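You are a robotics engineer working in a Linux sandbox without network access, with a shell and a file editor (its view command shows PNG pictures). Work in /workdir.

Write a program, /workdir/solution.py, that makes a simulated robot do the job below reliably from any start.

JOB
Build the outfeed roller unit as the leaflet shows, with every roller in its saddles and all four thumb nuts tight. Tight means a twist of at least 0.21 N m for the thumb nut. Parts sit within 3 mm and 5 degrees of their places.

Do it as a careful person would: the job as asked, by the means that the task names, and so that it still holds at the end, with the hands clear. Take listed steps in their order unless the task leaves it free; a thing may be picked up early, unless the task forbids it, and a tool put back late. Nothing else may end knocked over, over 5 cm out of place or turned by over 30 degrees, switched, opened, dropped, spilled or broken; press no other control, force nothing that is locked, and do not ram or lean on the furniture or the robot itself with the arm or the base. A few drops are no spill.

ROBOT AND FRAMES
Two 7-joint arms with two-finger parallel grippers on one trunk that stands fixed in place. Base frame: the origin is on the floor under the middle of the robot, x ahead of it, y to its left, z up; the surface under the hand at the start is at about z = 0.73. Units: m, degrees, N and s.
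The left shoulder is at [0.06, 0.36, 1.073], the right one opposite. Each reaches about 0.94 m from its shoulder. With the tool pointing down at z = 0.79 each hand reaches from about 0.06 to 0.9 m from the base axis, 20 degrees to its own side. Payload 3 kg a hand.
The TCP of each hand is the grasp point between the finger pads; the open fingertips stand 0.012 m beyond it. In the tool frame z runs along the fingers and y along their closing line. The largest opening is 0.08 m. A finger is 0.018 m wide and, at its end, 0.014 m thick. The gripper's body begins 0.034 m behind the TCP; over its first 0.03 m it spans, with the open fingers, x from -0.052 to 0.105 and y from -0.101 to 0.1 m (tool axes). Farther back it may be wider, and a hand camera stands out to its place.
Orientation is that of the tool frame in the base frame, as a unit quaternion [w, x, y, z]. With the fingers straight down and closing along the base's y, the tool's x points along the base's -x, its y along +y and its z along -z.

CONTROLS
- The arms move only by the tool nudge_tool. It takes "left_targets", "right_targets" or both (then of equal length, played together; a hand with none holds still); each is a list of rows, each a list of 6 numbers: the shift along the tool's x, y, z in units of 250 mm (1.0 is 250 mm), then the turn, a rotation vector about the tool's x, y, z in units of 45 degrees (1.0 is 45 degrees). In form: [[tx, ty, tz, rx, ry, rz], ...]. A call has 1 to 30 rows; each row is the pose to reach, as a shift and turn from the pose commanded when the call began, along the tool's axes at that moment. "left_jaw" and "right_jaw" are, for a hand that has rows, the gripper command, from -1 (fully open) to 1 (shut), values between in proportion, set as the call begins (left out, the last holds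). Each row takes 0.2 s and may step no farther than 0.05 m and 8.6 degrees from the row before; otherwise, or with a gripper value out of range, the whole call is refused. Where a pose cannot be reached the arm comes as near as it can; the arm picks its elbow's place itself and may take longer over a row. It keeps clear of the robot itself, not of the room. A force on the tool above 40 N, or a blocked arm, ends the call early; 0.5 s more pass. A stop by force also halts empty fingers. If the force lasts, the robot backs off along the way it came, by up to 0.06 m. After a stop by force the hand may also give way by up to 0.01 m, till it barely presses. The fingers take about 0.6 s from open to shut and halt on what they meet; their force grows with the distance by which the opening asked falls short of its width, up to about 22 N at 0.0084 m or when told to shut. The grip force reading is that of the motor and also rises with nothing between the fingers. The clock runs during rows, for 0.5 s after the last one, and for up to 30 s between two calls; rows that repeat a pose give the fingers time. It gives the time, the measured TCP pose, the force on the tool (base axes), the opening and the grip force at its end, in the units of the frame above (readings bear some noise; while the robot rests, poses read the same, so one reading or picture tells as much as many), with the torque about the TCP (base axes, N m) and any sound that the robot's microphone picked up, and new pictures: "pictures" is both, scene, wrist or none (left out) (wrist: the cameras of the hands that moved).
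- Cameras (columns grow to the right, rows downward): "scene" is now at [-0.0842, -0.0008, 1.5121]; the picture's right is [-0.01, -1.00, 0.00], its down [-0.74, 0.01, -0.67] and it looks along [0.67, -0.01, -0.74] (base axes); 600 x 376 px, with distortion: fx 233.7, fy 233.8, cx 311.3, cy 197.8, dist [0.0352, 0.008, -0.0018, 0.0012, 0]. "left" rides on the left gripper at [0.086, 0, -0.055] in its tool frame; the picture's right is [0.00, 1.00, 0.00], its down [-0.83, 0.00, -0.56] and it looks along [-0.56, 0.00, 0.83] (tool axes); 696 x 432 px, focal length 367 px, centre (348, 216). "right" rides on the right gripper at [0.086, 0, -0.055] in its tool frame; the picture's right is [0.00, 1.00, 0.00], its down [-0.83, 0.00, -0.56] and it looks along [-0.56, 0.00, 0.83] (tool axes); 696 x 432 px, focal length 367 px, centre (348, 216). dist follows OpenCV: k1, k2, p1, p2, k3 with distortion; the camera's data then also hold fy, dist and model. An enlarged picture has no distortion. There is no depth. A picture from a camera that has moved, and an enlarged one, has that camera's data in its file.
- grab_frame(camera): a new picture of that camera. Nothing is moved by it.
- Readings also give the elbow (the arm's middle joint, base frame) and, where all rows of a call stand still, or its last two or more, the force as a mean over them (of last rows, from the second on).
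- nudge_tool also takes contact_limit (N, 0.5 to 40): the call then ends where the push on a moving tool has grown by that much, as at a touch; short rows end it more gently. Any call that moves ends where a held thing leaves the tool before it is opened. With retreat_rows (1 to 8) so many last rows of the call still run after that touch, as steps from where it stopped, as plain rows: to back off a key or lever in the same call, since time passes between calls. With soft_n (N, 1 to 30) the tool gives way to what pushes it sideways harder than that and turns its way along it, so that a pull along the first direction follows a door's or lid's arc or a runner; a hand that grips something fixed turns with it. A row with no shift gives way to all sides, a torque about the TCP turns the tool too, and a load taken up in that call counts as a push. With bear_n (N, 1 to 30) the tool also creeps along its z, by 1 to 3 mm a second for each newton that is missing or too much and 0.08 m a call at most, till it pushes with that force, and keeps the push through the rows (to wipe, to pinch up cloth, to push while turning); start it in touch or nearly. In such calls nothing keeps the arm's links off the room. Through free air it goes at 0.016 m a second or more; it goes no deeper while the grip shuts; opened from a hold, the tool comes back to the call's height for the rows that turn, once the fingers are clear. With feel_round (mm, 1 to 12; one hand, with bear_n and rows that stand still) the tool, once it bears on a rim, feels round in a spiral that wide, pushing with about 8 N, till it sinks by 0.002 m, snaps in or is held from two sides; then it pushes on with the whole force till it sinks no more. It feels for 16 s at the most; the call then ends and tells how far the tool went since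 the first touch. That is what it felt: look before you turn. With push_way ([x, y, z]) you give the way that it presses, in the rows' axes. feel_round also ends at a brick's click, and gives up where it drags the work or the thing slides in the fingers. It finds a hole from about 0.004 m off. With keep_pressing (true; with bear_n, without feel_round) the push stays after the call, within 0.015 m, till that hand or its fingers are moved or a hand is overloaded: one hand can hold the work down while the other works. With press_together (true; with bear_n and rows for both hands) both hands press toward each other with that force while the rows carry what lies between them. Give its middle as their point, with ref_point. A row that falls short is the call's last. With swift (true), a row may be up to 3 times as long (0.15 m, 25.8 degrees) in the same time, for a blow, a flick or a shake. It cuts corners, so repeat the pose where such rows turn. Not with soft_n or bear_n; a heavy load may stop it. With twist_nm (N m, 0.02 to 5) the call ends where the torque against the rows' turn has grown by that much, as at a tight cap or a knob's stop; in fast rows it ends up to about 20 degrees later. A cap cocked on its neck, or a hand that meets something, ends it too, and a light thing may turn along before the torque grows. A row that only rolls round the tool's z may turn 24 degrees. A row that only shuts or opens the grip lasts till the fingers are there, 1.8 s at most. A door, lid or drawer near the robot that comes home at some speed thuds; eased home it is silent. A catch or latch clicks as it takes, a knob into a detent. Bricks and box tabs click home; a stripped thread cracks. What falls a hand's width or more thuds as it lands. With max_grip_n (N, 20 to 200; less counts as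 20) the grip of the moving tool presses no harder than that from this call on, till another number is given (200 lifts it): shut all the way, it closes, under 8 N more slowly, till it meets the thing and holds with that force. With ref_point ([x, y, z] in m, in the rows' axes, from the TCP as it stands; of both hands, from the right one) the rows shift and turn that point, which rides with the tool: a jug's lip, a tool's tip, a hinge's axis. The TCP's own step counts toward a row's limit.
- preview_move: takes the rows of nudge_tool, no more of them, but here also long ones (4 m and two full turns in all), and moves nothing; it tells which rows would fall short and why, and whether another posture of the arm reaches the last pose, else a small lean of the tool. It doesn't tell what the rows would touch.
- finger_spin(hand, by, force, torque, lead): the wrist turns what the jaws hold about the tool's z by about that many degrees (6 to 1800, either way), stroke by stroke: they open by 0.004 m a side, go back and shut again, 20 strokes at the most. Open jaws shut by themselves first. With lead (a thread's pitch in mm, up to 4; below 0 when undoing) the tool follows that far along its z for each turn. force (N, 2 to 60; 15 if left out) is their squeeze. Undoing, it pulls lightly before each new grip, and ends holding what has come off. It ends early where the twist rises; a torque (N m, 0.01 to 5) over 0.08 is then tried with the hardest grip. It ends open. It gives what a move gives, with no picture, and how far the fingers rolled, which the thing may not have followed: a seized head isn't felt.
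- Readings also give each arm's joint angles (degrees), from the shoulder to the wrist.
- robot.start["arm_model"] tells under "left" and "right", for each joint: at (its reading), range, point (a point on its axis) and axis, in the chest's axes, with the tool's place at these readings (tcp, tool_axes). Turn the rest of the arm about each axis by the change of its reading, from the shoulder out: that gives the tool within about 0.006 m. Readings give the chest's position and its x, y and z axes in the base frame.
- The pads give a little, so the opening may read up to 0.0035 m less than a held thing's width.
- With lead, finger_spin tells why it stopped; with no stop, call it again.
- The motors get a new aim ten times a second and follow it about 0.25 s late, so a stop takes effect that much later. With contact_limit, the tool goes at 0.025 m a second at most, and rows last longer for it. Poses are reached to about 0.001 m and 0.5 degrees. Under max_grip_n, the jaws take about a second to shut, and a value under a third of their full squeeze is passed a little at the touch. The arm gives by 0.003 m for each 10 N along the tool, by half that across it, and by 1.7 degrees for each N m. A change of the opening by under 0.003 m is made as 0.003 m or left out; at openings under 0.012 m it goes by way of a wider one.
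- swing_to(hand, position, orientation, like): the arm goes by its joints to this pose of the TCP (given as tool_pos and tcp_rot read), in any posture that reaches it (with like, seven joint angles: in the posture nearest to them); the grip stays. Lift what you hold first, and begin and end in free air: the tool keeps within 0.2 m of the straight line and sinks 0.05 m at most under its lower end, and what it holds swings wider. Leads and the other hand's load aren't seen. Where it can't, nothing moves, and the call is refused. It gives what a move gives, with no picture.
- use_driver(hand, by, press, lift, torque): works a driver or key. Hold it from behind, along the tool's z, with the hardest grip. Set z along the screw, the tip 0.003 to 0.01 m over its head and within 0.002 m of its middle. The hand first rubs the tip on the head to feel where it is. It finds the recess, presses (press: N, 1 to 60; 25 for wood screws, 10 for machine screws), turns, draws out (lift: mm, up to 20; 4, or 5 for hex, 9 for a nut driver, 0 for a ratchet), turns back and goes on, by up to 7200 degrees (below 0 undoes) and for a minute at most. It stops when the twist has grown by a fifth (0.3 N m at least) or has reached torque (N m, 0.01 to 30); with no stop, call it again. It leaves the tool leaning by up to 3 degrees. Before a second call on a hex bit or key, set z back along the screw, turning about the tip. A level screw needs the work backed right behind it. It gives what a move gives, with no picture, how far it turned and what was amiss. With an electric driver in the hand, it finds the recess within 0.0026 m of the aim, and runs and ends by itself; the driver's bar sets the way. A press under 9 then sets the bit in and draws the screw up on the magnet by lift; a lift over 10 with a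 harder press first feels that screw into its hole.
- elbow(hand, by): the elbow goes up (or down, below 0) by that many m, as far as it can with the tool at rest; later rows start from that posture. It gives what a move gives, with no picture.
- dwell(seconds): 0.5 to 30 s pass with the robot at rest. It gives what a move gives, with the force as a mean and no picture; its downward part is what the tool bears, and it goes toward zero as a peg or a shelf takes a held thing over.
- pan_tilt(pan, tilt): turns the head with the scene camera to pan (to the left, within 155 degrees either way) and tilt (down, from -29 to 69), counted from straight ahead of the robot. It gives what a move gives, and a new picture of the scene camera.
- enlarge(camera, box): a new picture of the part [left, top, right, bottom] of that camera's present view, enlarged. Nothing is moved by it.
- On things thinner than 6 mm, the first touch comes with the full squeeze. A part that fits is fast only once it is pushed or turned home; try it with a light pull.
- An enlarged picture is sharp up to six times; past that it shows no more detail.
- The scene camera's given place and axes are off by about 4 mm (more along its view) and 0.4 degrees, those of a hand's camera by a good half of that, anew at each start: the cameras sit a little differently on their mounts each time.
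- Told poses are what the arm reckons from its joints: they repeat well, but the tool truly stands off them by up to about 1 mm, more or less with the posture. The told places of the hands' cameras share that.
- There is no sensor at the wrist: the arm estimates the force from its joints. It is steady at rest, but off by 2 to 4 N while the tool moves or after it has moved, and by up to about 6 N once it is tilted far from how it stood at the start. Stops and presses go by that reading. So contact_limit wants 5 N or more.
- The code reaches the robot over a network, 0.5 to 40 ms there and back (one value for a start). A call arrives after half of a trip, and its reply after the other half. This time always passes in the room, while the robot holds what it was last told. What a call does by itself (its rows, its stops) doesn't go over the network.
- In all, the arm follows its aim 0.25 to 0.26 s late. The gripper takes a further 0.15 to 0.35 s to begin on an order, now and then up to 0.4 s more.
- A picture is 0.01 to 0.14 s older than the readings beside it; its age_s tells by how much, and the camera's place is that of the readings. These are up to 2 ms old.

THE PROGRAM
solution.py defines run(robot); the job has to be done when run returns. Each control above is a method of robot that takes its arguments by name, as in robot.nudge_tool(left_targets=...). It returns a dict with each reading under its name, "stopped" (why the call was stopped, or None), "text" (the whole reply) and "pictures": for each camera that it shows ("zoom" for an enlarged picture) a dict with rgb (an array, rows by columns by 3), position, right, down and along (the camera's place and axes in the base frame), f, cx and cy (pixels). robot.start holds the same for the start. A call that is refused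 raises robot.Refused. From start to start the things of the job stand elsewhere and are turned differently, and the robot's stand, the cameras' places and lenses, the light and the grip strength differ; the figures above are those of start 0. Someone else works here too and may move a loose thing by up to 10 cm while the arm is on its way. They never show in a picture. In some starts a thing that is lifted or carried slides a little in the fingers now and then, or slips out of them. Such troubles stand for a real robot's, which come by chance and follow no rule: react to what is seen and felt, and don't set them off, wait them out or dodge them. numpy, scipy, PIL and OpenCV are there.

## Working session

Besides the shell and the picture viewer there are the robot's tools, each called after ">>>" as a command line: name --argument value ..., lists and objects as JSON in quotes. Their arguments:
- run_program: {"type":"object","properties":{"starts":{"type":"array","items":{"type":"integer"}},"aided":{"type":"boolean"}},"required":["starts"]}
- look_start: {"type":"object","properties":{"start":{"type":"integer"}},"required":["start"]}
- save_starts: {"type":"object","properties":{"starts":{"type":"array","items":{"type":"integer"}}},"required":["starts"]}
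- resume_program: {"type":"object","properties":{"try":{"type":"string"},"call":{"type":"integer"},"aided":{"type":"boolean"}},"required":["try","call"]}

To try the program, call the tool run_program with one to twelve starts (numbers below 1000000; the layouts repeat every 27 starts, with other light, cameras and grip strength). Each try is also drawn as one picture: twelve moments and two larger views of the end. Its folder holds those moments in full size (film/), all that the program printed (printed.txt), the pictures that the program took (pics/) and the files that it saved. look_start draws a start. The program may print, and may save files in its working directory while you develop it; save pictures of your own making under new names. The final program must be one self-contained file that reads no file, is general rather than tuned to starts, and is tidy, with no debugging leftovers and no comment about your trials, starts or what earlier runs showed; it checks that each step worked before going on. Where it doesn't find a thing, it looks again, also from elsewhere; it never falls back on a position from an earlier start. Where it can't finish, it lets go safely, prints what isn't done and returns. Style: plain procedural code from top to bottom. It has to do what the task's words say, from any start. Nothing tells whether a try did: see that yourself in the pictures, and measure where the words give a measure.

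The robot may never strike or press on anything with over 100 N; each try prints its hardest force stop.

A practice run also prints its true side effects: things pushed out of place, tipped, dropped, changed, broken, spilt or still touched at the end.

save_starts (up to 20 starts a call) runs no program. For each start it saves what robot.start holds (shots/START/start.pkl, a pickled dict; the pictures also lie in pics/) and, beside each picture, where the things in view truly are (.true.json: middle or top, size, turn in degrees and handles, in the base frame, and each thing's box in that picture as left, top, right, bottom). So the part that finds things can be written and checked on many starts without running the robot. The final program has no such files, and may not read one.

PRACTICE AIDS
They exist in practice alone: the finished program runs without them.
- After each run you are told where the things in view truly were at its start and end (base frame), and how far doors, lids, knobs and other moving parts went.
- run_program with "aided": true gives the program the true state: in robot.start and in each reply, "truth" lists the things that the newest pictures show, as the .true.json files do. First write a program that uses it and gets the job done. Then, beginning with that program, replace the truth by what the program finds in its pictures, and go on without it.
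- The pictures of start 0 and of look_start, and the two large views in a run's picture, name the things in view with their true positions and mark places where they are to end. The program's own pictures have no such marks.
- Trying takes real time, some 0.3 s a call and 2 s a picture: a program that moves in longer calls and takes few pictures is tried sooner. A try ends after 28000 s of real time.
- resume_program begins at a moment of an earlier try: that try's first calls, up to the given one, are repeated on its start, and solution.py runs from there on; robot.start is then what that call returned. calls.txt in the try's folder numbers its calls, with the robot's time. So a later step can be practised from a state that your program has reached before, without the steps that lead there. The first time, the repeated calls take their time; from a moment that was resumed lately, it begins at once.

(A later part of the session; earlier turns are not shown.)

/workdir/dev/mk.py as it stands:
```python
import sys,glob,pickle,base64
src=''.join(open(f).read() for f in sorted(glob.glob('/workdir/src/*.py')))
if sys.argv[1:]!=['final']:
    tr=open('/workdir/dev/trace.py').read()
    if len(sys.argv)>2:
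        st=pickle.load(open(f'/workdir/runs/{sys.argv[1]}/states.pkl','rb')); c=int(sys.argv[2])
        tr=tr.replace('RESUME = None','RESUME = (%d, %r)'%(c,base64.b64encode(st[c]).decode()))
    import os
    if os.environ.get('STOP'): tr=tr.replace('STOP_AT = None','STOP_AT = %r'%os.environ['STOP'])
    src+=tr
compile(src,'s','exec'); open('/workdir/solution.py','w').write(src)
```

```bash
cd /workdir && python3 dev/mk.py final && wc solution.py && sed -n 1,420p solution.py
```

```text
 1779 11419 88979 solution.py
"""Builds the outfeed roller unit: side rails, saddles, rollers, keeper strips and thumb nuts, in the leaflet's order.

The parts are found by fitting their known shapes to the edges in the hand cameras' pictures. Each one is measured again
before it is taken, while it is carried, and after it is let go; one that has moved or dropped is sought anew.
"""
import itertools
from functools import partial

import cv2
import numpy as np
from scipy.spatial.transform import Rotation

MM = 0.001
X, Y, Z = np.eye(3)


class Record:
    """A few named values."""

    def __init__(self, **values):
        vars(self).update(values)


# ---------------------------------------------------------------- poses (4 x 4 matrices)

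def unit(vector):
    return vector / np.maximum(np.linalg.norm(vector, axis=-1, keepdims=True), 1e-12)


def rotation_by(vector):
    angle, cross = np.linalg.norm(vector, axis=-1)[..., None, None], np.cross(np.eye(3), unit(vector)[..., None, :])
    return np.eye(3) + np.sin(angle) * cross + (1 - np.cos(angle)) * cross @ cross


def turn(axis, degrees):
    return rotation_by(np.multiply.outer(np.radians(degrees), axis))


def arc(cosine):
    return np.degrees(np.arccos(np.clip(cosine, -1, 1)))


def angle_of(rotation):
    return arc((np.trace(rotation, axis1=-2, axis2=-1) - 1) / 2)


def frame(place=(0, 0, 0), rotation=np.eye(3)):
    place, rotation = np.asarray(place, float), np.asarray(rotation)
    pose = np.zeros(np.broadcast_shapes(place.shape[:-1], rotation.shape[:-2]) + (4, 4))
    pose[..., :3, :3], pose[..., :3, 3], pose[..., 3, 3] = rotation, place, 1
    return pose


def inverse(pose):
    back = np.swapaxes(pose[..., :3, :3], -1, -2)
    return frame(-(back @ pose[..., :3, 3:])[..., 0], back)


def apply(pose, points):
    return points @ np.swapaxes(pose[..., :3, :3], -1, -2) + pose[..., None, :3, 3]


def shifted(pose, shift):
    return frame(shift) @ pose


def raised(pose, height):
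    return shifted(pose, np.multiply.outer(height, Z))


def distance(first, second):
    return np.linalg.norm(first[..., :3, 3] - second[..., :3, 3], axis=-1)


def levelled(pose):
    return frame(pose[:3, 3], turn(Z, np.degrees(np.arctan2(pose[1, 0], pose[0, 0]))))


def squared(pose):
    """The pose turned a little, so that the axis which is nearest to upright stands so."""
    axis = pose[:3, np.argmax(abs(pose[2, :3]))]
    return frame(pose[:3, 3], rotation_by(np.cross(axis, Z) * np.sign(axis[2])) @ pose[:3, :3])


def grid(*axes):
    return np.array(list(itertools.product(*axes)), float)


def in_batches(function, *arrays):
    """Applies a function to long arrays piece by piece, which saves memory."""
    pieces = zip(*(np.array_split(array, len(array) // 500 + 1) for array in arrays))
    return np.concatenate([function(*piece) for piece in pieces])


# ---------------------------------------------------------------- shapes (given in mm)

def block(xs, ys, zs):
    """A convex solid: its corners, and its faces as normals and offsets."""
    low, high = np.sort([xs, ys, zs]).T * MM
    return Record(corners=grid(xs, ys, zs) * MM, normals=np.r_[np.eye(3), -np.eye(3)], offsets=np.r_[high, -low],
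                  radius=None)


def spokes(axis, count):
    return turn(axis, np.arange(count) * 360 / count) @ np.roll(axis, 1)


def rod(start, end, diameter):
    """A cylinder along a coordinate axis, as a convex solid."""
    start, end, radius = np.multiply(start, MM), np.multiply(end, MM), diameter / 2 * MM
    axis = unit(end - start)
    out = spokes(axis, 16)
    return Record(corners=np.r_[start + radius * out, end + radius * out], normals=np.r_[out, [axis, -axis]],
                  offsets=np.r_[out @ start + 0.98 * radius, axis @ end, -axis @ start],
                  radius=radius, start=start, end=end, axis=axis)


def loop(corners):
    return list(zip(corners, np.roll(corners, -1, axis=0)))


def ring(middle, axis, diameter, count=16):
    return loop(middle + spokes(axis, count) * diameter / 2 / np.cos(np.pi / count))


def rectangle(x, z, length, width):
    return loop(np.array([(-1, -1, 0), (1, -1, 0), (1, 1, 0), (-1, 1, 0)]) * (length / 2, width / 2, 0) + (x, 0, z))


def prism(half_profile, width):
    """The edges of a shape with a mirrored (x, z) profile, drawn out along y."""
    profile = half_profile + [(-x, z) for x, z in half_profile[::-1]]
    near, far = (np.array([(x, y, z) for x, z in profile]) for y in (-width / 2, width / 2))
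    return loop(near) + loop(far) + list(zip(near, far))


def shape(name, solids, edges, spacing, **more):
    """Solids hide things and collide; the edges, as points with directions, are what pictures show."""
    points, tangents = [], []
    for start, end in np.array(edges, float):
        count = max(1, round(np.linalg.norm(end - start) / spacing))
        points += [(start + (end - start) * (i + 0.5) / count) * MM for i in range(count)]
        tangents += [unit(end - start)] * count
    corners = np.concatenate([solid.corners for solid in solids])
    return Record(name=name, solids=solids, points=np.array(points), tangents=np.array(tangents), corners=corners,
                  spacing=spacing * MM, size=np.ptp(corners, axis=0), **more)


def moved_solid(solid, pose):
    normals = solid.normals @ pose[:3, :3].T
    moved = Record(corners=apply(pose, solid.corners), normals=normals, offsets=solid.offsets + normals @ pose[:3, 3],
                   radius=solid.radius)
    if solid.radius:
        moved.start, moved.end = apply(pose, np.array([solid.start, solid.end]))
        moved.axis = pose[:3, :3] @ solid.axis
    return moved


def compound(members):
    """One shape made of several, each given with its pose. It is sought by the outline of the first."""
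    whole = Record(**{**vars(members[0][0]), "spacing": 5 * MM})
    whole.solids = [moved_solid(solid, pose) for model, pose in members for solid in model.solids]
    whole.points = np.concatenate([apply(pose, model.points) for model, pose in members])
    whole.tangents = np.concatenate([model.tangents @ pose[:3, :3].T for model, pose in members])
    return whole


def inside(model, points, margin=0):
    within = [np.all(points @ solid.normals.T <= solid.offsets + margin, axis=-1) for solid in model.solids]
    return np.any(within, axis=0)


# ---------------------------------------------------------------- the things (mm; x along each, z up as built)
# outline, tint, rests and doubt serve the search: the rough shape from above, the weights of the logarithms of red,
# green and blue that pick a thing out, the ways it may lie, and how far off a first guess may be. seats are the
# places in the base's frame, and entry is how far over its seat a part begins to fit. holds tell where the fingers
# may take a part: the middle, the way across, the width, and how far beyond the TCP that middle may lie. spare holds
# are for a long part that is hemmed in.

def turns(axis, angles):
    return turn(axis, np.array(angles, float))


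def combined(*sets):
    """Every product of one matrix from each set."""
    result = sets[0]
    for more in sets[1:]:
        result = (result[:, None] @ more[None]).reshape((-1,) + more.shape[1:])
    return result


def bars(name, apart, length, height):
    """Two wooden bars side by side, on which parts lie ready."""
    middles = (-apart / 2, apart / 2)
    tops = [edge for x in middles for edge in rectangle(x, height / 2, 12, length)]
    solids = [block((x - 6, x + 6), (-length / 2, length / 2), (-height / 2, height / 2)) for x in middles]
    return shape(name, solids, tops, 4)


STUDS = grid((-128, 128), (-74, 74))
POCKETS = (-93, -31, 31, 93)
HALF_TURNS = turns(Z, (0, 180))
SLOPES = turns(Y, (0, -7, 7, -14, 14))
TILTS = np.r_[[np.eye(3)], turns(X, (-28, 28)), turns(Y, (-28, 28))]

BASE = shape(
    "base", [block((-148, 148), (-90, 90), (-18, 0))] + [rod((x, y, 0), (x, y, 49), 7.7) for x, y in STUDS],
    prism([(148, -17.2), (148, -0.8)], 180) + [edge for x, y in STUDS for edge in ring((x, y, 50.6), Z, 6.1, 8)], 7,
    count=1, outline=rectangle(0, 0, 296, 180), tint=(0, 0, 0), rests=turns(Z, (0, -1, 1)), doubt=(5, 5, 10))

RAIL = shape(
    "side rail",
    [block((-144, 144), (-13, 13), (-17, 4.3))] + [block((s * 112, s * 144), (-13, 13), (-17, 17)) for s in (-1, 1)],
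    prism([(143.7, -16.7), (143.7, 16.7), (112.2, 16.7), (112.2, 4.6)], 25.8)
    + [edge for x in POCKETS for edge in rectangle(x, 4, 25, 17)]
    + [edge for x, z in grid((-128, 128), (-16.7, 16.7)) for edge in ring((x, 0, z), Z, 9, 8)], 4,
    count=2, outline=rectangle(0, 7, 288, 25), tint=(5, -10, 5), doubt=(15, 7.5, 12.5),
    rests=combined(turns(Z, (0, -1, 1)), SLOPES, turns(X, (0, 90, 180, 270))),
    symmetries=HALF_TURNS, seats=frame(grid((0,), (-74, 74), (17,)) * MM), entry=51 * MM,
    holds=[((0, 0, -6), Y, 26, 8), ((0, 0, -6.3), Z, 21.3, 8), ((0, 0, -6.3), -Z, 21.3, 8)],
    spare=[((128, y, z), way, 32, 12.5) for y in (-8, 0, 8) for z in (10, 14) for way in (X, -X)])

SADDLE = shape(
    "saddle", [block((-12, 12), (-8, 8), (-11, 0))] + [block((s * 5.6, s * 12), (-8, 8), (-11, 11)) for s in (-1, 1)],
    prism([(11.9, -10.7), (11.9, 10.7), (5.6, 10.7), (5.6, -0.2)], 15.85), 2.5,
    count=8, outline=None, tint=(-0.6, 0, 1.6), doubt=(5, 5, 10),
    rests=combined(turns(Z, range(0, 360, 15)), TILTS, np.r_[turns(X, (0, 90, 180)), turns(Y, (90,))]),
    symmetries=HALF_TURNS, seats=frame(grid(POCKETS, (-74, 74), (23,)) * MM), entry=10 * MM,
    holds=[((0, 0, 0), across, width, 15) for across, width in ((Y, 16), (X, 24), (Z, 22), (-Z, 22))])

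ROLLER = shape(
    "roller", [rod((-55, 0, 0), (55, 0, 0), 36.2)] + [rod((s * 60, 0, 0), (s * 81.5, 0, 0), 9.85) for s in (-1, 1)],
    [edge for s in (-1, 1) for edge in ring((s * 56.1, 0, 0), X, 34.3, 20) + ring((s * 81.6, 0, 0), X, 9.5, 8)], 5,
    count=4, outline=rectangle(0, 0, 112, 37) + [((s * 62, y, 0), (s * 82, y, 0)) for s, y in grid((-1, 1), (-5, 5))],
    tint=(0, 0, 0), doubt=(10, 5, 10), rests=combined(turns(Z, (0, -2, 2)), SLOPES),
    symmetries=combined(HALF_TURNS, turns(X, range(-42, 43, 6))),
    seats=frame(grid(POCKETS, (0,), (28,)) * MM, turn(Z, 90)), entry=11 * MM,
    holds=[((0, 0, 0), Y, 36, 6)], spare=[((x, 0, 0), Y, 36, 10) for x in range(-42, 43, 14)])

KEEPER = shape(
    "keeper strip", [block((-144, 144), (-11, 11), (-4, 4))],
    prism([(143.7, -3.7), (143.7, 3.7)], 21.9)
    + [edge for x in (-128, 128) for edge in ring((x, 0, 3.7), Z, 9.5, 10)], 4,
    count=2, outline=rectangle(0, 3, 288, 23), tint=(-4, 4, 0), doubt=(10, 5, 10),
    rests=combined(turns(Z, (0, -1, 1)), SLOPES, turns(Y, (0, -2, 2))),
    symmetries=HALF_TURNS, seats=frame(grid((0,), (-74, 74), (38,)) * MM), entry=17 * MM,
    holds=[((-62, 0, 0), Y, 22, 10)], spare=[((x, 0, 0), Y, 22, 10) for x in range(-90, 91, 30)])

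NUT = shape(
    "thumb nut", [rod((0, 0, -1.6), (0, 0, 7), 29.3), rod((0, 0, -7.5), (0, 0, -2), 16)],
    ring((0, 0, 7.5), Z, 28.3, 24) + ring((0, 0, -2.1), Z, 29, 24) + ring((0, 0, -7.5), Z, 16, 14)
    + ring((0, 0, 7.5), Z, 7.8, 10) + ring((0, 0, -7.5), Z, 7.8, 10), 3,
    count=4, outline=None, tint=(0.5, 0.5, -1), doubt=(5, 5, 10),
    rests=np.r_[turns(X, (0, 180)), combined(turns(Z, range(0, 360, 30)), turns(X, (18, 36, 90, 155)))],
    symmetries=turns(Z, range(0, 360, 10)), seats=frame(np.c_[STUDS, [49.5] * 4] * MM), entry=8.5 * MM,
    holds=[((0, 0, 0), Y, 29, 10)])

PARTS = (RAIL, SADDLE, ROLLER, KEEPER, NUT)
STRIPS = (RAIL, KEEPER)

RACK, STICKS = bars("roller rack", 145, 258, 21), bars("sticks", 180, 100, 10)
MAT = shape("mat", [block((-400, 400), (-180, 180), (-30, 0))], rectangle(0, 0, 800, 360), 12)
LEAFLET = shape("leaflet", [block((-215, 215), (-150, 150), (-6, 0))], rectangle(0, 0, 420, 297), 12)

FINGERS = shape("open fingers", [block((-20, 20), (-100, 100), (-120, -110))], [
    np.add(edge, 40 * Y) * (1, side, 1) for side in (-1, 1) for edge in (
        ((6.5, 1, 11.38), (6.5, 8, 11.38)), ((-8.9, 0.5, -5.58), (-8.9, 7.5, -5.58)),
        ((8.76, 0.5, -5.58), (8.76, 7.5, -5.58)), ((-8.75, 0, -6), (-8.75, 0, 0)), ((-8.75, 0, 5), (-8.75, 0, 8)),
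        ((5, 0, 11.9), (2, 0, 11.9)), ((-2, 0, 11.9), (-5, 0, 11.9)), ((8.75, 9.48, -5.5), (8.75, 9.48, 7)),
        ((7, 8.4, -5.58), (-7, 8.4, -5.58)))], 1)


# ---------------------------------------------------------------- fitting shapes to pictures

def camera_pose(picture):
    axes = np.array([picture["right"], picture["down"], picture["along"]]).T
    return frame(picture["position"], Rotation.from_matrix(axes).as_matrix())


def logarithm(image):
    """In the logarithm of a picture, what lies in shadow keeps its contrast."""
    return np.log(image + np.float32(15))


def make_view(picture, correction=np.eye(4)):
    """A picture, also in ever halved sizes, with its camera's pose and a mask of where it may be used."""
    pose = camera_pose(picture) @ correction
    levels = [np.ascontiguousarray(picture["rgb"], np.uint8)]
    for _ in range(4):
        levels.append(np.uint8(np.round(np.exp(cv2.pyrDown(logarithm(levels[-1]))) - 15)))
    return Record(levels=levels, pose=pose, eye=pose[:3, 3], focal=picture["f"],
                  centre=np.array([picture["cx"], picture["cy"]]) - 0.5, open=np.ones(levels[0].shape[:2], np.uint8))


def masked_view(view, bodies):
    """The view without what these convex bodies, given by their corners, cover."""
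    mask = view.open.copy()
    for corners in bodies:
        cv2.fillConvexPoly(mask, cv2.convexHull(project(view, corners)[0].astype(np.int32)), 0)
    return Record(**{**vars(view), "open": mask})


def moved_view(view, change):
    pose = change @ view.pose
    return Record(**{**vars(view), "pose": pose, "eye": pose[:3, 3]})


def project(view, points):
    """Pixels and depths of points."""
    local = (points - view.eye) @ view.pose[:3, :3]
    depth = np.maximum(local[..., 2], 0.005)
    return local[..., :2] / depth[..., None] * view.focal + view.centre, depth


def in_sight(view, pixels):
    height, width = view.open.shape
    inside = np.all((pixels > 3) & (pixels < (width - 4, height - 4)), axis=-1)
    columns, rows = np.where(inside[..., None], pixels, 0).astype(int).T
    return inside & (view.open[rows, columns].T > 0)


def hidden(solids, points, eye):
    """Tells which points lie behind the solids, seen from the eye."""
    behind = np.zeros(np.broadcast_shapes(points.shape, eye.shape)[:-1], bool)
    starts, rays = (np.swapaxes(vectors, -1, -2).astype(np.float32) for vectors in (points, eye - points))
    for solid in solids:
        normals = solid.normals.astype(np.float32)
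        room = (solid.offsets - 0.4 * MM).astype(np.float32)[:, None] - normals @ starts
        rate = normals @ rays + 1e-12
        meet = room / rate
        behind |= np.where(rate < 0, meet, 0).max(-2).clip(0) < np.where(rate > 0, meet, 1).min(-2)
    return behind


def visible_edges(model, poses, eye):
    """Edge points and directions of a shape at several poses, and which of them face the eye."""
    local_eye = apply(inverse(poses), eye[None])
    points = [np.broadcast_to(model.points, (len(poses),) + model.points.shape)]
    tangents = [model.tangents]
    for solid in (solid for solid in model.solids if solid.radius):
        away = local_eye - solid.start
        away = away - (away @ solid.axis)[..., None] * solid.axis
        ratio = np.minimum(solid.radius / np.linalg.norm(away, axis=-1, keepdims=True), 1)
        count = max(2, round(np.linalg.norm(solid.end - solid.start) / model.spacing))
        spine = solid.start + np.outer((np.arange(count) + 0.5) / count, solid.end - solid.start)
        for side in (-1, 1):
            out = unit(away) * ratio + side * np.cross(solid.axis, unit(away)) * np.sqrt(1 - ratio ** 2)
            points.append(spine + solid.radius * out)
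            tangents.append(np.tile(solid.axis, (count, 1)))
    points, tangents = np.concatenate(points, axis=1), np.concatenate(tangents)
    world, along = apply(poses, points), tangents @ np.swapaxes(poses[:, :3, :3], 1, 2)
    across_view = np.linalg.norm(np.cross(along, unit(world - eye)), axis=-1) > 0.25
    return world, along, across_view & ~hidden(model.solids, points, local_eye)


def match_edges(view, model, pose, reach, screens=()):
    """Looks to both sides of each edge point for the picture's edge. Gives the points, the normals of the
    planes in which they are seen, how far they lie off these planes, the edges' strengths (0 to 1), and which
    of them run along the shape."""
    points, tangents, seen = (a[0] for a in visible_edges(model, pose[None], view.eye))
    seen &= in_sight(view, project(view, points)[0])
    for other in screens:
        back = inverse(other.pose)
        seen &= ~hidden(other.model.solids, apply(back, points), apply(back, view.eye[None]))
    points, tangents = points[seen], tangents[seen]
    if not len(points):
        return points, points, np.zeros(0), np.zeros(0), np.zeros(0, bool)
    pixels, depth = project(view, points)
    ahead = project(view, points + tangents * MM)[0] - pixels
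    along = unit(ahead)
    across = along[:, ::-1] * (-1, 1)
    step = np.maximum(reach * view.focal / depth / 7, 0.7)
    stride = np.maximum(np.linalg.norm(ahead, axis=1) * min(model.spacing / MM, 3) / 6, 0.7)
    level = int(np.clip(np.log2(np.median(step) * 1.2), 0, 4))
    offsets = np.arange(-9, 10)
    spots = (pixels[:, None, None] + (across * step[:, None])[:, None, None] * offsets[:, None, None]
             + (along * stride[:, None])[:, None, None] * np.arange(-2, 3)[:, None]) / 2 ** level
    strips = cv2.remap(view.levels[level], spots.reshape(len(points), -1, 2).astype(np.float32), None,
                       cv2.INTER_LINEAR, borderMode=cv2.BORDER_REPLICATE).reshape(len(points), 19, 5, 3)
    slopes = logarithm(strips[:, 2:]) - logarithm(strips[:, :-2])
    clean = np.maximum(np.linalg.norm(slopes.mean(2), axis=-1) - 0.7 * np.linalg.norm(slopes.std(2), axis=-1), 0)
    light = strips.mean(2)
    contrast = np.linalg.norm(light[:, 2:] - light[:, :-2], axis=-1)
    before, middle, after = contrast[:, :-2], contrast[:, 1:-1], contrast[:, 2:]
    peaks = (middle >= before) & (middle > after)
    strength = peaks * clean[:, 1:-1] / (clean[:, 1:-1] + 0.08)
    where = offsets[2:-2] + np.clip((after - before) / (2 * (2 * middle - before - after) + 1e-9), -0.5, 0.5)
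    misses = where * (step * depth / view.focal)[:, None]
    wide = np.maximum(reach, 2 * depth / view.focal)[:, None]
    best = np.arange(len(points)), np.argmax(strength * clean[:, 1:-1] ** 0.25 * np.exp(-(misses / wide) ** 2), axis=1)
    found = pixels + across * (where[best] * step)[:, None]
    rays = np.c_[(found - view.centre) / view.focal, np.ones(len(found))] @ view.pose[:3, :3].T
    normals = unit(np.cross(rays, tangents))
    lengthwise = abs(tangents @ pose[:3, 0]) > 0.9
    return points, normals, np.sum(normals * (points - view.eye), axis=1), strength[best], lengthwise


def gather_edges(views, model, pose, reach, screens=()):
    return [np.concatenate(a) for a in zip(*(match_edges(view, model, pose, reach, screens) for view in views))]


def fit(views, model, pose, reaches=(3, 2, 1.2, 0.8), trust=(20, 20, 20, 30, 30, 30), prior=None, screens=(),
        pivot=(0, 0, 0)):
    """Moves a shape till its edges lie on those of the pictures. Reaches are in mm; trust is how far (mm at the pivot,
    then degrees, in the base's axes) the pose is expected to be from the prior. Neighbouring edge points err alike, so
    a view counts as a dozen of them at most."""
    prior = pose if prior is None else prior
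    stiffness = 1 / np.r_[np.multiply(trust[:3], MM), np.radians(trust[3:])] ** 2
    for reach in np.multiply(reaches, MM):
        points, normals, misses, strength, _ = gather_edges(views, model, pose, reach, screens)
        middle, expected = ((either @ frame(pivot))[:3, 3] for either in (pose, prior))
        slopes = np.c_[normals, np.cross(points - middle, normals)]
        drift = np.r_[middle - expected, Rotation.from_matrix(pose[:3, :3] @ prior[:3, :3].T).as_rotvec()]
        worth = strength ** 2 / max(np.sum(strength ** 2) / (12 * len(views)), 1) / (0.5 * reach) ** 2
        change = np.zeros(6)
        for tolerance in np.array([1, 0.6, 0.4, 0.35]) * reach:
            weights = worth / (1 + ((misses + slopes @ change) / tolerance) ** 2) ** 2
            change = -np.linalg.solve(slopes.T * weights @ slopes + np.diag(stiffness),
                                      slopes.T @ (weights * misses) + stiffness * drift)
        pose = frame(middle + change[:3], rotation_by(change[3:])) @ shifted(pose, -middle)
```

```bash
cd /workdir && sed -n 420,880p solution.py
```

```text
        pose = frame(middle + change[:3], rotation_by(change[3:])) @ shifted(pose, -middle)
    return pose


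def agreement(misses, strength, tolerance):
    return strength * np.exp(-0.5 * (misses / tolerance) ** 2)


def judged(views, model, pose, screens=(), tolerance=0.6 * MM):
    """A shape at a pose as a find, with the number of its edge points in view and how well the pictures support them,
    from 0 to 1. Of a long one, the ends weigh as much as the sides."""
    _, _, misses, strength, lengthwise = gather_edges(views, model, pose, 1.5 * tolerance, screens)
    agreed = agreement(misses, strength, tolerance)
    if model.size[0] < 0.1:
        support = agreed.sum() / max(len(agreed), 15)
    else:
        support = np.sqrt(np.prod([agreed[group].sum() / max(group.sum(), 6) for group in (lengthwise, ~lengthwise)]))
    return Record(model=model, pose=pose, support=support, edges=len(agreed), seat=None, tries=0, tight=False)


def shows(view, part, screens):
    """Tells whether one view bears a part out: a long one along its sides, a small one by edges of all directions."""
    _, normals, misses, strength, lengthwise = match_edges(view, part.model, part.pose, 0.9 * MM, screens)
    weights = lengthwise[:, None] if part.model.outline else (normals @ view.pose[:3, :3] @ spokes(Z, 12).T) ** 4
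    return np.min(agreement(misses, strength, 0.6 * MM) @ weights / (weights.sum(0) + 2)) > 0.39


def fits(views, model, starts, screens=(), tolerance=0.6 * MM, **how):
    """Fits a shape from several starts, and gives the fits as things. Screens are things that may hide it."""
    points = apply(starts[0], model.points[::4])
    screens = [other for other in screens if inside(other.model, apply(inverse(other.pose), points), 0.025).any()]
    poses = [fit(views, model, start, screens=screens, **how) for start in starts]
    return [judged(views, model, pose, screens, tolerance) for pose in poses]


def best_fit(*what, **how):
    return max(fits(*what, **how), key=lambda find: find.support)


# ---------------------------------------------------------------- finding the parts

TABLE = 0.73
CELL = 2.5 * MM
CORNER = np.array([0.25, -0.75])
CELLS = (330, 600)
BINS = 12


def pixel_size(view, place):
    return np.linalg.norm(place - view.eye) / view.focal


def level_for(view, place, size):
    """The level of a view's pyramid whose pixels come nearest to that size at that place."""
    return int(np.clip(np.log2(size / pixel_size(view, place)) + 0.5, 0, 4))


def from_above(view, image, height):
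    """A picture (at any level of its pyramid) laid on the level grid at that height, and where it is valid."""
    lens = np.array([[view.focal, 0, view.centre[0]], [0, view.focal, view.centre[1]], [0, 0, 1]])
    mapping = lens @ view.pose[:3, :3].T @ np.c_[Y * CELL, X * CELL, np.r_[CORNER, height] - view.eye]
    scale = 2.0 ** np.round(np.log2(image.shape[1] / view.open.shape[1]))
    laid = cv2.warpPerspective(image, np.diag([scale, scale, 1]) @ mapping, CELLS[::-1],
                               flags=cv2.INTER_LINEAR | cv2.WARP_INVERSE_MAP, borderMode=cv2.BORDER_REPLICATE)
    valid = cv2.warpPerspective(view.open, mapping, CELLS[::-1], flags=cv2.INTER_NEAREST | cv2.WARP_INVERSE_MAP)
    near = cv2.circle(np.zeros(CELLS, np.uint8), tuple(((view.eye[:2] - CORNER) / CELL)[::-1].astype(int).tolist()),
                      int(1.6 * max(view.eye[2] - height, 0) / CELL), 1, -1)
    return laid, cv2.erode(valid & near, np.ones((3, 3)))


def directed_edges(image):
    """For each direction of edge (counted from the rows' way towards the columns'), its strength from 0 to 1."""
    down, right = (cv2.Sobel(image, cv2.CV_32F, *order, scale=0.25) for order in ((0, 1), (1, 0)))
    dd, rr, dr = (cv2.GaussianBlur(cv2.transform(product, np.ones((1, 3))), (3, 3), 0.6)
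                  for product in (down * down, right * right, down * right))
    slopes = [np.sqrt(np.maximum(dd * np.float32(s * s) + rr * np.float32(c * c) - dr * np.float32(2 * s * c), 0))
              for s, c in ((np.sin(a), np.cos(a)) for a in np.arange(BINS) * np.pi / BINS)]
    clean = np.maximum(np.array(slopes) - 1.5 * np.roll(slopes, BINS // 2, axis=0), 0)
    return clean / (clean + 0.12)


def direction_bin(along):
    return np.round(np.arctan2(along[..., 1], along[..., 0]) / np.pi * BINS).astype(int) % BINS


def best_peaks(scores, apart, count):
    """The cells of the highest local maxima."""
    rows, columns = np.nonzero((scores >= cv2.dilate(scores, np.ones((apart, apart)))) & (scores > 0))
    order = np.argsort(-scores[rows, columns])[:count]
    return list(zip(rows[order], columns[order]))


def plan_of(views, height, tint):
    """Seen from above: the edges that the views agree on at that height, and last where they show a tint."""
    total, count = np.zeros((BINS + 1,) + CELLS, np.float32), np.zeros(CELLS, np.float32)
    for view in views:
        level = level_for(view, np.r_[view.eye[:2], height], 0.7 * CELL)
        laid, valid = from_above(view, logarithm(view.levels[level]), height)
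        left, top, wide, high = cv2.boundingRect(valid)
        part = slice(top, top + high), slice(left, left + wide)
        if min(wide, high) > 4:
            layers = [cv2.dilate(edges, np.ones((2, 2))) for edges in directed_edges(laid[part])]
            total[(...,) + part] += np.array(layers + [np.clip(laid[part] @ np.float32(tint), 0, 1)]) * valid[part]
            count += valid
    return np.pad((255 * total / (count + 0.2)).astype(np.uint8), ((0, 0), (80, 80), (80, 80)))


def outline_seeds(views, model, top):
    """Poses at which a long part's outline lies on edges and its middle has its tint, the likeliest first."""
    flat = shape("outline", model.solids, model.outline, 10)
    outline, tangents = flat.points, flat.tangents
    spine = np.outer(np.linspace(-0.48, 0.48, len(outline) // 2), X * model.size[0])
    best, choice = np.zeros(CELLS, np.float32), np.zeros(CELLS + (2,))
    for height in TABLE - model.corners[:, 2].min() + np.arange(0, top, 9 * MM):
        plan = plan_of(views, height + outline[0, 2], model.tint)
        for yaw in np.arange(0, 180, 0.7 / model.size[0]):
            cells = np.round(np.r_[outline, spine] @ turn(Z, yaw).T / CELL).astype(int) + 80
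            layers = np.r_[direction_bin(tangents @ turn(Z, yaw).T), [BINS] * len(spine)]
            score = np.zeros(CELLS, np.uint16)
            for (row, column, _), layer in zip(cells, layers):
                score += plan[layer, row:row + CELLS[0], column:column + CELLS[1]]
            better = score > best
            best[better], choice[better] = score[better], (height, yaw)
    return [frame(np.r_[CORNER + np.multiply(cell, CELL), choice[cell][0]], turn(Z, choice[cell][1]))
            for cell in best_peaks(best, 9, 6 + 6 * model.count)]


def tint_seeds(views, model, maps, top):
    """Places just over a surface where several views show a patch of a small part's tint, the likeliest first."""
    patches = []
    for view in views:
        below = np.r_[view.eye[:2], TABLE]
        level = level_for(view, below, 2 * MM)
        size = model.size[0] / pixel_size(view, below) / 2 ** level
        tint = cv2.GaussianBlur(logarithm(view.levels[level]) @ np.float32(model.tint), (0, 0), size / 10)
        steps = np.round(1.1 * size * spokes(Z, 16)[:, :2]).astype(int)
        around = np.sort([np.roll(tint, step, (0, 1)) for step in steps], axis=0)
        stands_out = np.clip(tint - (around[9] + around[13]) / 2, 0, None)
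        patches.append(cv2.GaussianBlur(stands_out / (stands_out + 0.4), (0, 0), size / 5))
    heights, scores = TABLE + np.arange(0.008, top, 0.006), []
    lowest, highest = (cv2.resize(level, CELLS[::-1], interpolation=cv2.INTER_NEAREST)
                       for level in (maps.fine, maps.coarse))
    for height in heights:
        laid, valid = (np.array(a) for a in zip(*(from_above(v, patch, height) for v, patch in zip(views, patches))))
        seen = laid * valid
        score = np.sort(seen, axis=0)[-2] + seen.sum(0) / (valid.sum(0, dtype=np.float32) + 0.5)
        scores.append(score * (height > lowest) * (height < highest + 0.024))
    return [frame(np.r_[CORNER + np.multiply(cell, CELL), heights[np.argmax([score[cell] for score in scores])]])
            for cell in best_peaks(np.max(scores, axis=0), 7, 12 + 5 * model.count)]


def seeing(views, model, pose, count):
    """The views that show a part best."""
    shares = [in_sight(view, project(view, apply(pose, model.corners))[0]).mean() for view in views]
    order = np.argsort([pixel_size(view, pose[:3, 3]) / (share + 0.01) for view, share in zip(views, shares)])
    return [views[i] for i in order[:count] if shares[i] >= (0.25 if model.outline else 0.9)]


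def likely_poses(views, model, seed):
    """Tries a part in all its rests around a seed; gives the poses whose edges the views show best."""
    poses, scores, place = seed @ frame(rotation=model.rests), 0, seed[:3, 3]
    shifts = grid(*[np.arange(-reach, reach + 0.1, 2.5) * MM for reach in model.doubt]) @ seed[:3, :3].T
    for view in views:
        level = level_for(view, place, (1.6 if model.outline else 0.9) * MM)
        points, tangents, seen = visible_edges(model, poses, view.eye)
        pixels = project(view, points)[0]
        seen &= in_sight(view, pixels)
        if not seen.any(axis=1).all():
            continue
        directions = direction_bin((project(view, points + tangents * MM)[0] - pixels)[..., ::-1])[seen]
        spots = np.round(pixels[seen] / 2 ** level).astype(int)
        moves = np.round((project(view, place + shifts)[0] - project(view, place)[0]) / 2 ** level).astype(int)
        low = spots.min(0) + moves.min(0) - 2
        wide, high = (spots.max(0) + moves.max(0) + 3 - low).tolist()
        window = cv2.warpAffine(view.levels[level], np.c_[np.eye(2), -low], (wide, high),
                                borderMode=cv2.BORDER_REPLICATE)
        strength = np.array([cv2.GaussianBlur(cv2.dilate(edges, np.ones((2, 2))), (3, 3), 0)
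                             for edges in directed_edges(logarithm(window))])
        moves, back = np.unique(moves @ (1, wide), return_inverse=True)
        indices = np.split(directions * wide * high + (spots - low) @ (1, wide), np.cumsum(seen.sum(1))[:-1])
        sums = np.array([strength.ravel()[index[:, None] + moves].sum(0) for index in indices])
        scores = scores + (sums / np.sqrt(seen.sum(1, keepdims=True) + 10))[:, back]
    if not np.ndim(scores):
        return []
    return [shifted(poses[i], shifts[scores[i].argmax()]) for i in np.argsort(-scores.max(1))[:6]]


def is_sunk(find, things, depth=3.5 * MM):
    """Tells whether a find reaches that deep into the table, the mat or the base."""
    corners = apply(find.pose, find.model.corners)
    grounds = [thing for thing in things if thing.model in (MAT, BASE)]
    return corners[:, 2].min() < TABLE - depth or any(
        inside(ground.model, apply(inverse(ground.pose), corners), -depth).any() for ground in grounds)


def likeliest(finds, things):
    """Of several readings of one place, the one that explains most edges well and doesn't sink into the ground."""
    most = max(find.edges for find in finds) + 1
    return max(finds, key=lambda find: find.support * np.sqrt(find.edges / most) - 0.25 * is_sunk(find, things))


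def identify(views, model, seed, screens):
    """The thing that fits best near a seed, whichever way it lies; None where the views don't show that place."""
    views = seeing(views, model, seed, 4)
    starts = likely_poses(views, model, seed)
    if len(views) < 2 or not starts:
        return None
    rough = likeliest(fits(views, model, starts, screens, reaches=(3, 2, 1.2)), screens)
    if not model.outline and rough.support > 0.35 and (distance(rough.pose, seed) > 4 * MM or is_sunk(rough, screens)):
        middle = rough.pose[:3, 3] + 0.01 * Z * is_sunk(rough, screens)
        starts = likely_poses(views, model, frame(middle, seed[:3, :3]))
        rough = likeliest(fits(views, model, starts + [rough.pose], screens, reaches=(3, 2, 1.2)), screens)
    return best_fit(views, model, [rough.pose], screens, reaches=(1.2, 0.8, 0.6))


def is_borne_out(views, find, screens):
    """Tells whether a view shows a find all by itself, and a strip also shows its colour along its middle."""
    if not any(shows(view, find, screens) for view in seeing(views, find.model, find.pose, 5)):
        return False
    if find.model not in STRIPS:
        return True
    spine, tints = apply(find.pose, np.outer(np.linspace(-0.48, 0.48, 40), X * find.model.size[0])), []
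    for view in views:
        pixels = project(view, spine)[0]
        columns, rows = pixels[in_sight(view, pixels)].astype(int).T
        tints += list(logarithm(view.levels[0][rows, columns]) @ find.model.tint)
    return len(tints) > 0 and np.median(tints) > -0.1


# ---------------------------------------------------------------- moving the arms

HANDS = ("left", "right")
SIDE = {"left": 1, "right": -1}
DOWN = np.diag([-1.0, 1.0, -1.0])
FULL_OPENING = 0.08


class Stuck(Exception):
    """An arm can't be got out of the way."""


def other_hand(hand):
    return HANDS[hand == "left"]


def note(job, reply):
    """Keeps a reply's readings. After a hard stop it is in doubt where things lie."""
    job.readings.update(reply)
    job.in_doubt |= "passed its limit" in (reply.get("stopped") or "")
    return reply


def tool_pose(job, hand):
    w, x, y, z = job.readings[hand + "_tcp_rot"]
    return frame(job.readings[hand + "_tool_pos"], Rotation.from_quat([x, y, z, w]).as_matrix())


def opening(job, hand):
    return job.readings[hand + "_grip_width"]


def tool_turn(yaw=0, pitch=0):
    """Fingers down, with the camera towards the robot at yaw 0; pitch lifts the camera's side."""
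    return turn(Z, yaw) @ DOWN @ turn(Y, pitch)


def between(start, end, step=0.045, swing=8.0):
    """The poses that lead from one pose to another in steps of at most that many metres and degrees."""
    shift, twist = (end - start)[:3, 3], Rotation.from_matrix(end[:3, :3] @ start[:3, :3].T).as_rotvec()
    count = int(max(np.linalg.norm(shift) / step, np.degrees(np.linalg.norm(twist)) / swing)) + 1
    shares = np.arange(1, count + 1)[:, None] / count
    return list(frame(start[:3, 3] + shares * shift, rotation_by(shares * twist) @ start[:3, :3]))


def rows_to(job, hand, poses):
    relative = inverse(tool_pose(job, hand)) @ np.array(poses)
    twists = Rotation.from_matrix(relative[:, :3, :3]).as_rotvec(degrees=True)
    return np.c_[relative[:, :3, 3] / 0.25, twists / 45].tolist()


def jaw_order(hand, width):
    return {} if width is None else {hand + "_jaw": float(np.clip(1 - 2 * width / FULL_OPENING, -1, 1))}


def move(job, hand, *goals, width=None, step=0.045, **options):
    """Takes the tool through the goals. Tells whether it got to the last one without a stop."""
    poses = []
    for start, end in zip((tool_pose(job, hand),) + goals, goals):
        poses += between(start, end, step)
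    poses.append(poses[-1])
    for part in np.array_split(poses, (len(poses) + 29) // 30):
        rows = {hand + "_targets": rows_to(job, hand, part)}
        reply = note(job, job.robot.nudge_tool(**rows, **jaw_order(hand, width), **options))
        if reply["stopped"] or distance(tool_pose(job, hand), part[-1]) > 6 * MM:
            return False
    return True


def set_jaws(job, hand, width, **options):
    note(job, job.robot.nudge_tool(**{hand + "_targets": [[0] * 6]}, **jaw_order(hand, width), **options))
    return opening(job, hand)


# ---------------------------------------------------------------- reach and room

WRIST_BACK, WRIST_ASIDE, UPPER_ARM, LOWER_ARM = 0.207, 0.088, 0.3266, 0.3928
FINGER = np.r_[grid((-6, -2, 2, 6), (0, 5, 10, 14.5), (12,)), grid((-9, 9), (0, 5, 10, 14.5), (9, 2, -6)),
               grid((-10, 0, 10), (8, 21), (-15,)), grid((-11, 0, 11), (12, 27), (-25,))] * MM
PALM = np.r_[grid((-21, -7, 7, 21), np.linspace(-98, 98, 15), (-34,)),
             grid((-30, 30), np.linspace(-98, 98, 15), (-50, -90)),
             grid((-50, -36), (-30, -15, 0, 15, 30), (-35, -75)),
             [(x, y, z) for y in (-12, 0, 12) for x, z in ((45, -62), (60, -62), (76, -60), (95, -47), (108, -68))],
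             np.concatenate([48 * spokes(Z, 12) + (0, 0, z) for z in (-115, -150, -190)])] * MM
FOREARM = grid(np.arange(-0.03, 0.25, 0.025), np.arange(-0.1, 0.11, 0.025))


def wrist_of(job, hand, poses):
    fingers = poses[..., :3, 2]
    behind = poses[..., :3, 3] - WRIST_BACK * fingers
    return behind + WRIST_ASIDE * unit(np.cross(fingers, np.cross(job.shoulders[hand] - behind, fingers)))


def lean_of(poses):
    return arc(-poses[..., 2, 2])


def posture(job, hand, poses):
    """Roughly the joint angles at which an arm, with its elbow up, holds the tool at these poses."""
    out = wrist_of(job, hand, poses) - job.shoulders[hand]
    stretch, out = np.linalg.norm(out, axis=-1), unit(out)
    at_shoulder, at_wrist = (arc((near ** 2 + stretch ** 2 - far ** 2) / (2 * near * stretch))
                             for near, far in ((UPPER_ARM, LOWER_ARM), (LOWER_ARM, UPPER_ARM)))
    heading = -SIDE[hand] * np.degrees(np.arctan2(out[..., 1], out[..., 0]))
    local = np.einsum("...i,...ij->...j", out, poses[..., :3, :3])
    roll = SIDE[hand] * np.degrees(np.arctan2(-local[..., 1], -local[..., 0]))
    return np.stack([heading, arc(out[..., 2]) - at_shoulder - 14.6, 0 * roll, at_shoulder + at_wrist + 26.7, 0 * roll,
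                     arc(local[..., 2]) - at_wrist - 12.1, (roll + 225) % 360 - 225], axis=-1)


def strain(job, hand, poses):
    """How awkward tool poses are for an arm; infinite where it can't take them."""
    stretch, lean = np.linalg.norm(wrist_of(job, hand, poses) - job.shoulders[hand], axis=-1), lean_of(poses)
    joints = posture(job, hand, poses)
    bend, roll = joints[..., 5], abs(joints[..., 6] + 45)
    cost = ((lean / 25) ** 2 + (np.maximum(stretch - 0.68, 0) / 0.018) ** 2 + (np.maximum(roll - 90, 0) / 40) ** 2
            + np.maximum(9 - bend, 0) * lean / 400)
    possible = ((stretch < UPPER_ARM + LOWER_ARM - 2 * MM) & (stretch > 0.27) & (roll < 148) & (bend > -25)
                & (lean < 56) & (SIDE[hand] * poses[..., 1, 3] > -0.25))
    return np.where(possible, cost, np.inf)


def within_reach(job, pose):
    """An upright pose, tipped by up to 3 degrees towards the nearer shoulder if it is at the very end of reach."""
    out = min(((pose[:3, 3] - shoulder) * (1, 1, 0) for shoulder in job.shoulders.values()), key=np.linalg.norm)
    excess = np.linalg.norm(out) - (UPPER_ARM + LOWER_ARM + WRIST_ASIDE - 0.012)
    tip = rotation_by(np.cross(unit(out), Z) * np.clip(excess / WRIST_BACK, 0, 0.052))
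    return frame(pose[:3, 3], tip @ pose[:3, :3])


def relief(job, without=None):
    """Maps of the height of all that is on the table, in cells of a millimetre: a fine one for the fingers, which
    leaves one thing out, and a coarse one for the rest of the hand."""
    heights = np.full(np.round(np.multiply(CELLS, CELL / MM)).astype(int), job.floor, np.float32)
    for thing in job.things:
        if thing is not without:
            emboss(heights, thing)
    fine = cv2.dilate(heights, np.ones((5, 5)))
    if without in job.things:
        emboss(heights, without)
    return Record(fine=fine, coarse=cv2.dilate(heights, np.ones((17, 17))))


def emboss(heights, thing):
    for solid in (moved_solid(solid, thing.pose) for solid in thing.model.solids):
        cells = (solid.corners[:, :2] - CORNER) / MM
        low, high = (np.clip(ends, 0, heights.shape).astype(int) for ends in (cells.min(0), cells.max(0) + 2))
        x, y = (CORNER[i] + np.arange(low[i], high[i]) * MM for i in (0, 1))
        upward = solid.normals[:, 2] + 1e-6
        levels = (solid.offsets - x[:, None, None] * solid.normals[:, 0] - y[:, None] * solid.normals[:, 1]) / upward
        top, bottom = levels[..., upward > 0].min(-1), levels[..., upward < 0].max(-1)
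        part = heights[low[0]:high[0], low[1]:high[1]]
        np.maximum(part, np.where(top > bottom, top, 0), out=part, casting="unsafe")


def heights_at(heights, points):
    cells = np.clip(np.round((points[..., :2] - CORNER) / MM).astype(int), 0, np.subtract(heights.shape, 1))
    return heights[cells[..., 0], cells[..., 1]]


def height_over(heights, points):
    return (points[..., 2] - heights_at(heights, points)).min(-1)


def finger_room(maps, poses, widths):
    one = FINGER + np.multiply.outer(np.divide(widths, 2), Y)[..., None, :]
    return height_over(maps.fine, apply(poses, np.concatenate([one, one * (1, -1, 1)], axis=-2))) - 1.2 * MM


def headroom(job, hand, maps, poses, widths):
    """How far the tool could sink from these poses before fingers, palm or forearm come too near to something."""
    wrist = wrist_of(job, hand, poses)[..., None, :]
    back = unit(job.shoulders[hand] - wrist)
    underside = wrist + FOREARM[:, :1] * back + FOREARM[:, 1:] * unit(np.cross(back, Z)) - 0.06 * Z
    body = np.concatenate([apply(poses, PALM), underside], axis=-2)
    return np.minimum(finger_room(maps, poses, widths), height_over(maps.coarse, body) - 3 * MM)


def room_for(job, hand, maps, poses, width):
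    """The headroom of a hand, together with the part that it carries."""
    room = headroom(job, hand, maps, poses, width)
    if job.load is None:
        return room
    body = np.r_[job.load.model.points, job.load.model.corners]
    return np.minimum(room, height_over(maps.coarse, apply(poses @ job.load.held, body)))


def swing_over(job, hand, goal):
    """Rises and swings the arm over a goal, so high that hand and load pass over all even if they tilt on the way.
    Tells whether it got there."""
    start, span = tool_pose(job, hand), 0.1
    if job.load is not None:
        span = max(np.linalg.norm(apply(job.load.held, job.load.model.corners), axis=1).max(), span)
    level = job.floor + 0.17 + span * np.sin(np.radians(min(lean_of(start) + lean_of(goal), 90)))
    if start[2, 3] < level - 0.01:
        move(job, hand, raised(start, level - start[2, 3]))
        if job.readings["stopped"] or tool_pose(job, hand)[2, 3] < level - 0.04:
            return False
    over = raised(goal, max(level - goal[2, 3], 0))
    try:
        note(job, job.robot.swing_to(hand=hand, position=over[:3, 3].tolist(), like=posture(job, hand, over).tolist(),
                                     orientation=np.roll(Rotation.from_matrix(over[:3, :3]).as_quat(), 1).tolist()))
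    except job.robot.Refused:
        job.readings["stopped"] = None
    return distance(tool_pose(job, hand), over) < 0.01


def park(job, hand):
    """Takes an arm to its place of rest. Where no swing leads there, it lifts its elbow and begins the way straight."""
    home = frame((0.35, 0.5 * SIDE[hand], 1.05), tool_turn())
    for _ in range(4):
        if distance(tool_pose(job, hand), home) < 0.02 or swing_over(job, hand, home) and move(job, hand, home):
            return
        note(job, job.robot.elbow(hand=hand, by=0.3))
        start = tool_pose(job, hand)
        move(job, hand, raised(start, 0.05), *between(raised(start, 0.05), raised(home, 0.05))[:4])
    raise Stuck(f"the {hand} arm doesn't get to its place of rest")


def travel(job, hand, goal, width=None, clearance=-np.inf):
    """Parks the other arm and goes to a goal, which is raised till it has that clearance. A short way is taken as low
    as things allow, a long one by a swing, if need be from the place of rest. Tells whether it got there."""
    park(job, other_hand(hand))
    start, maps, wide = tool_pose(job, hand), relief(job), max(opening(job, hand), width or 0)
    goal = raised(goal, max(clearance - room_for(job, hand, maps, goal, wide), 0))
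    if np.linalg.norm((goal - start)[:2, 3]) < 0.12 and angle_of(start[:3, :3].T @ goal[:3, :3]) < 25:
        lift = 6 * MM - room_for(job, hand, maps, np.array([start] + between(start, goal, 0.006, 2)), wide).min()
        detour = [raised(start, lift), raised(goal, lift)] if lift > 0 else []
        return move(job, hand, *detour, goal, width=width, step=0.03)
    if not swing_over(job, hand, goal):
        if job.readings["stopped"]:
            return False
```

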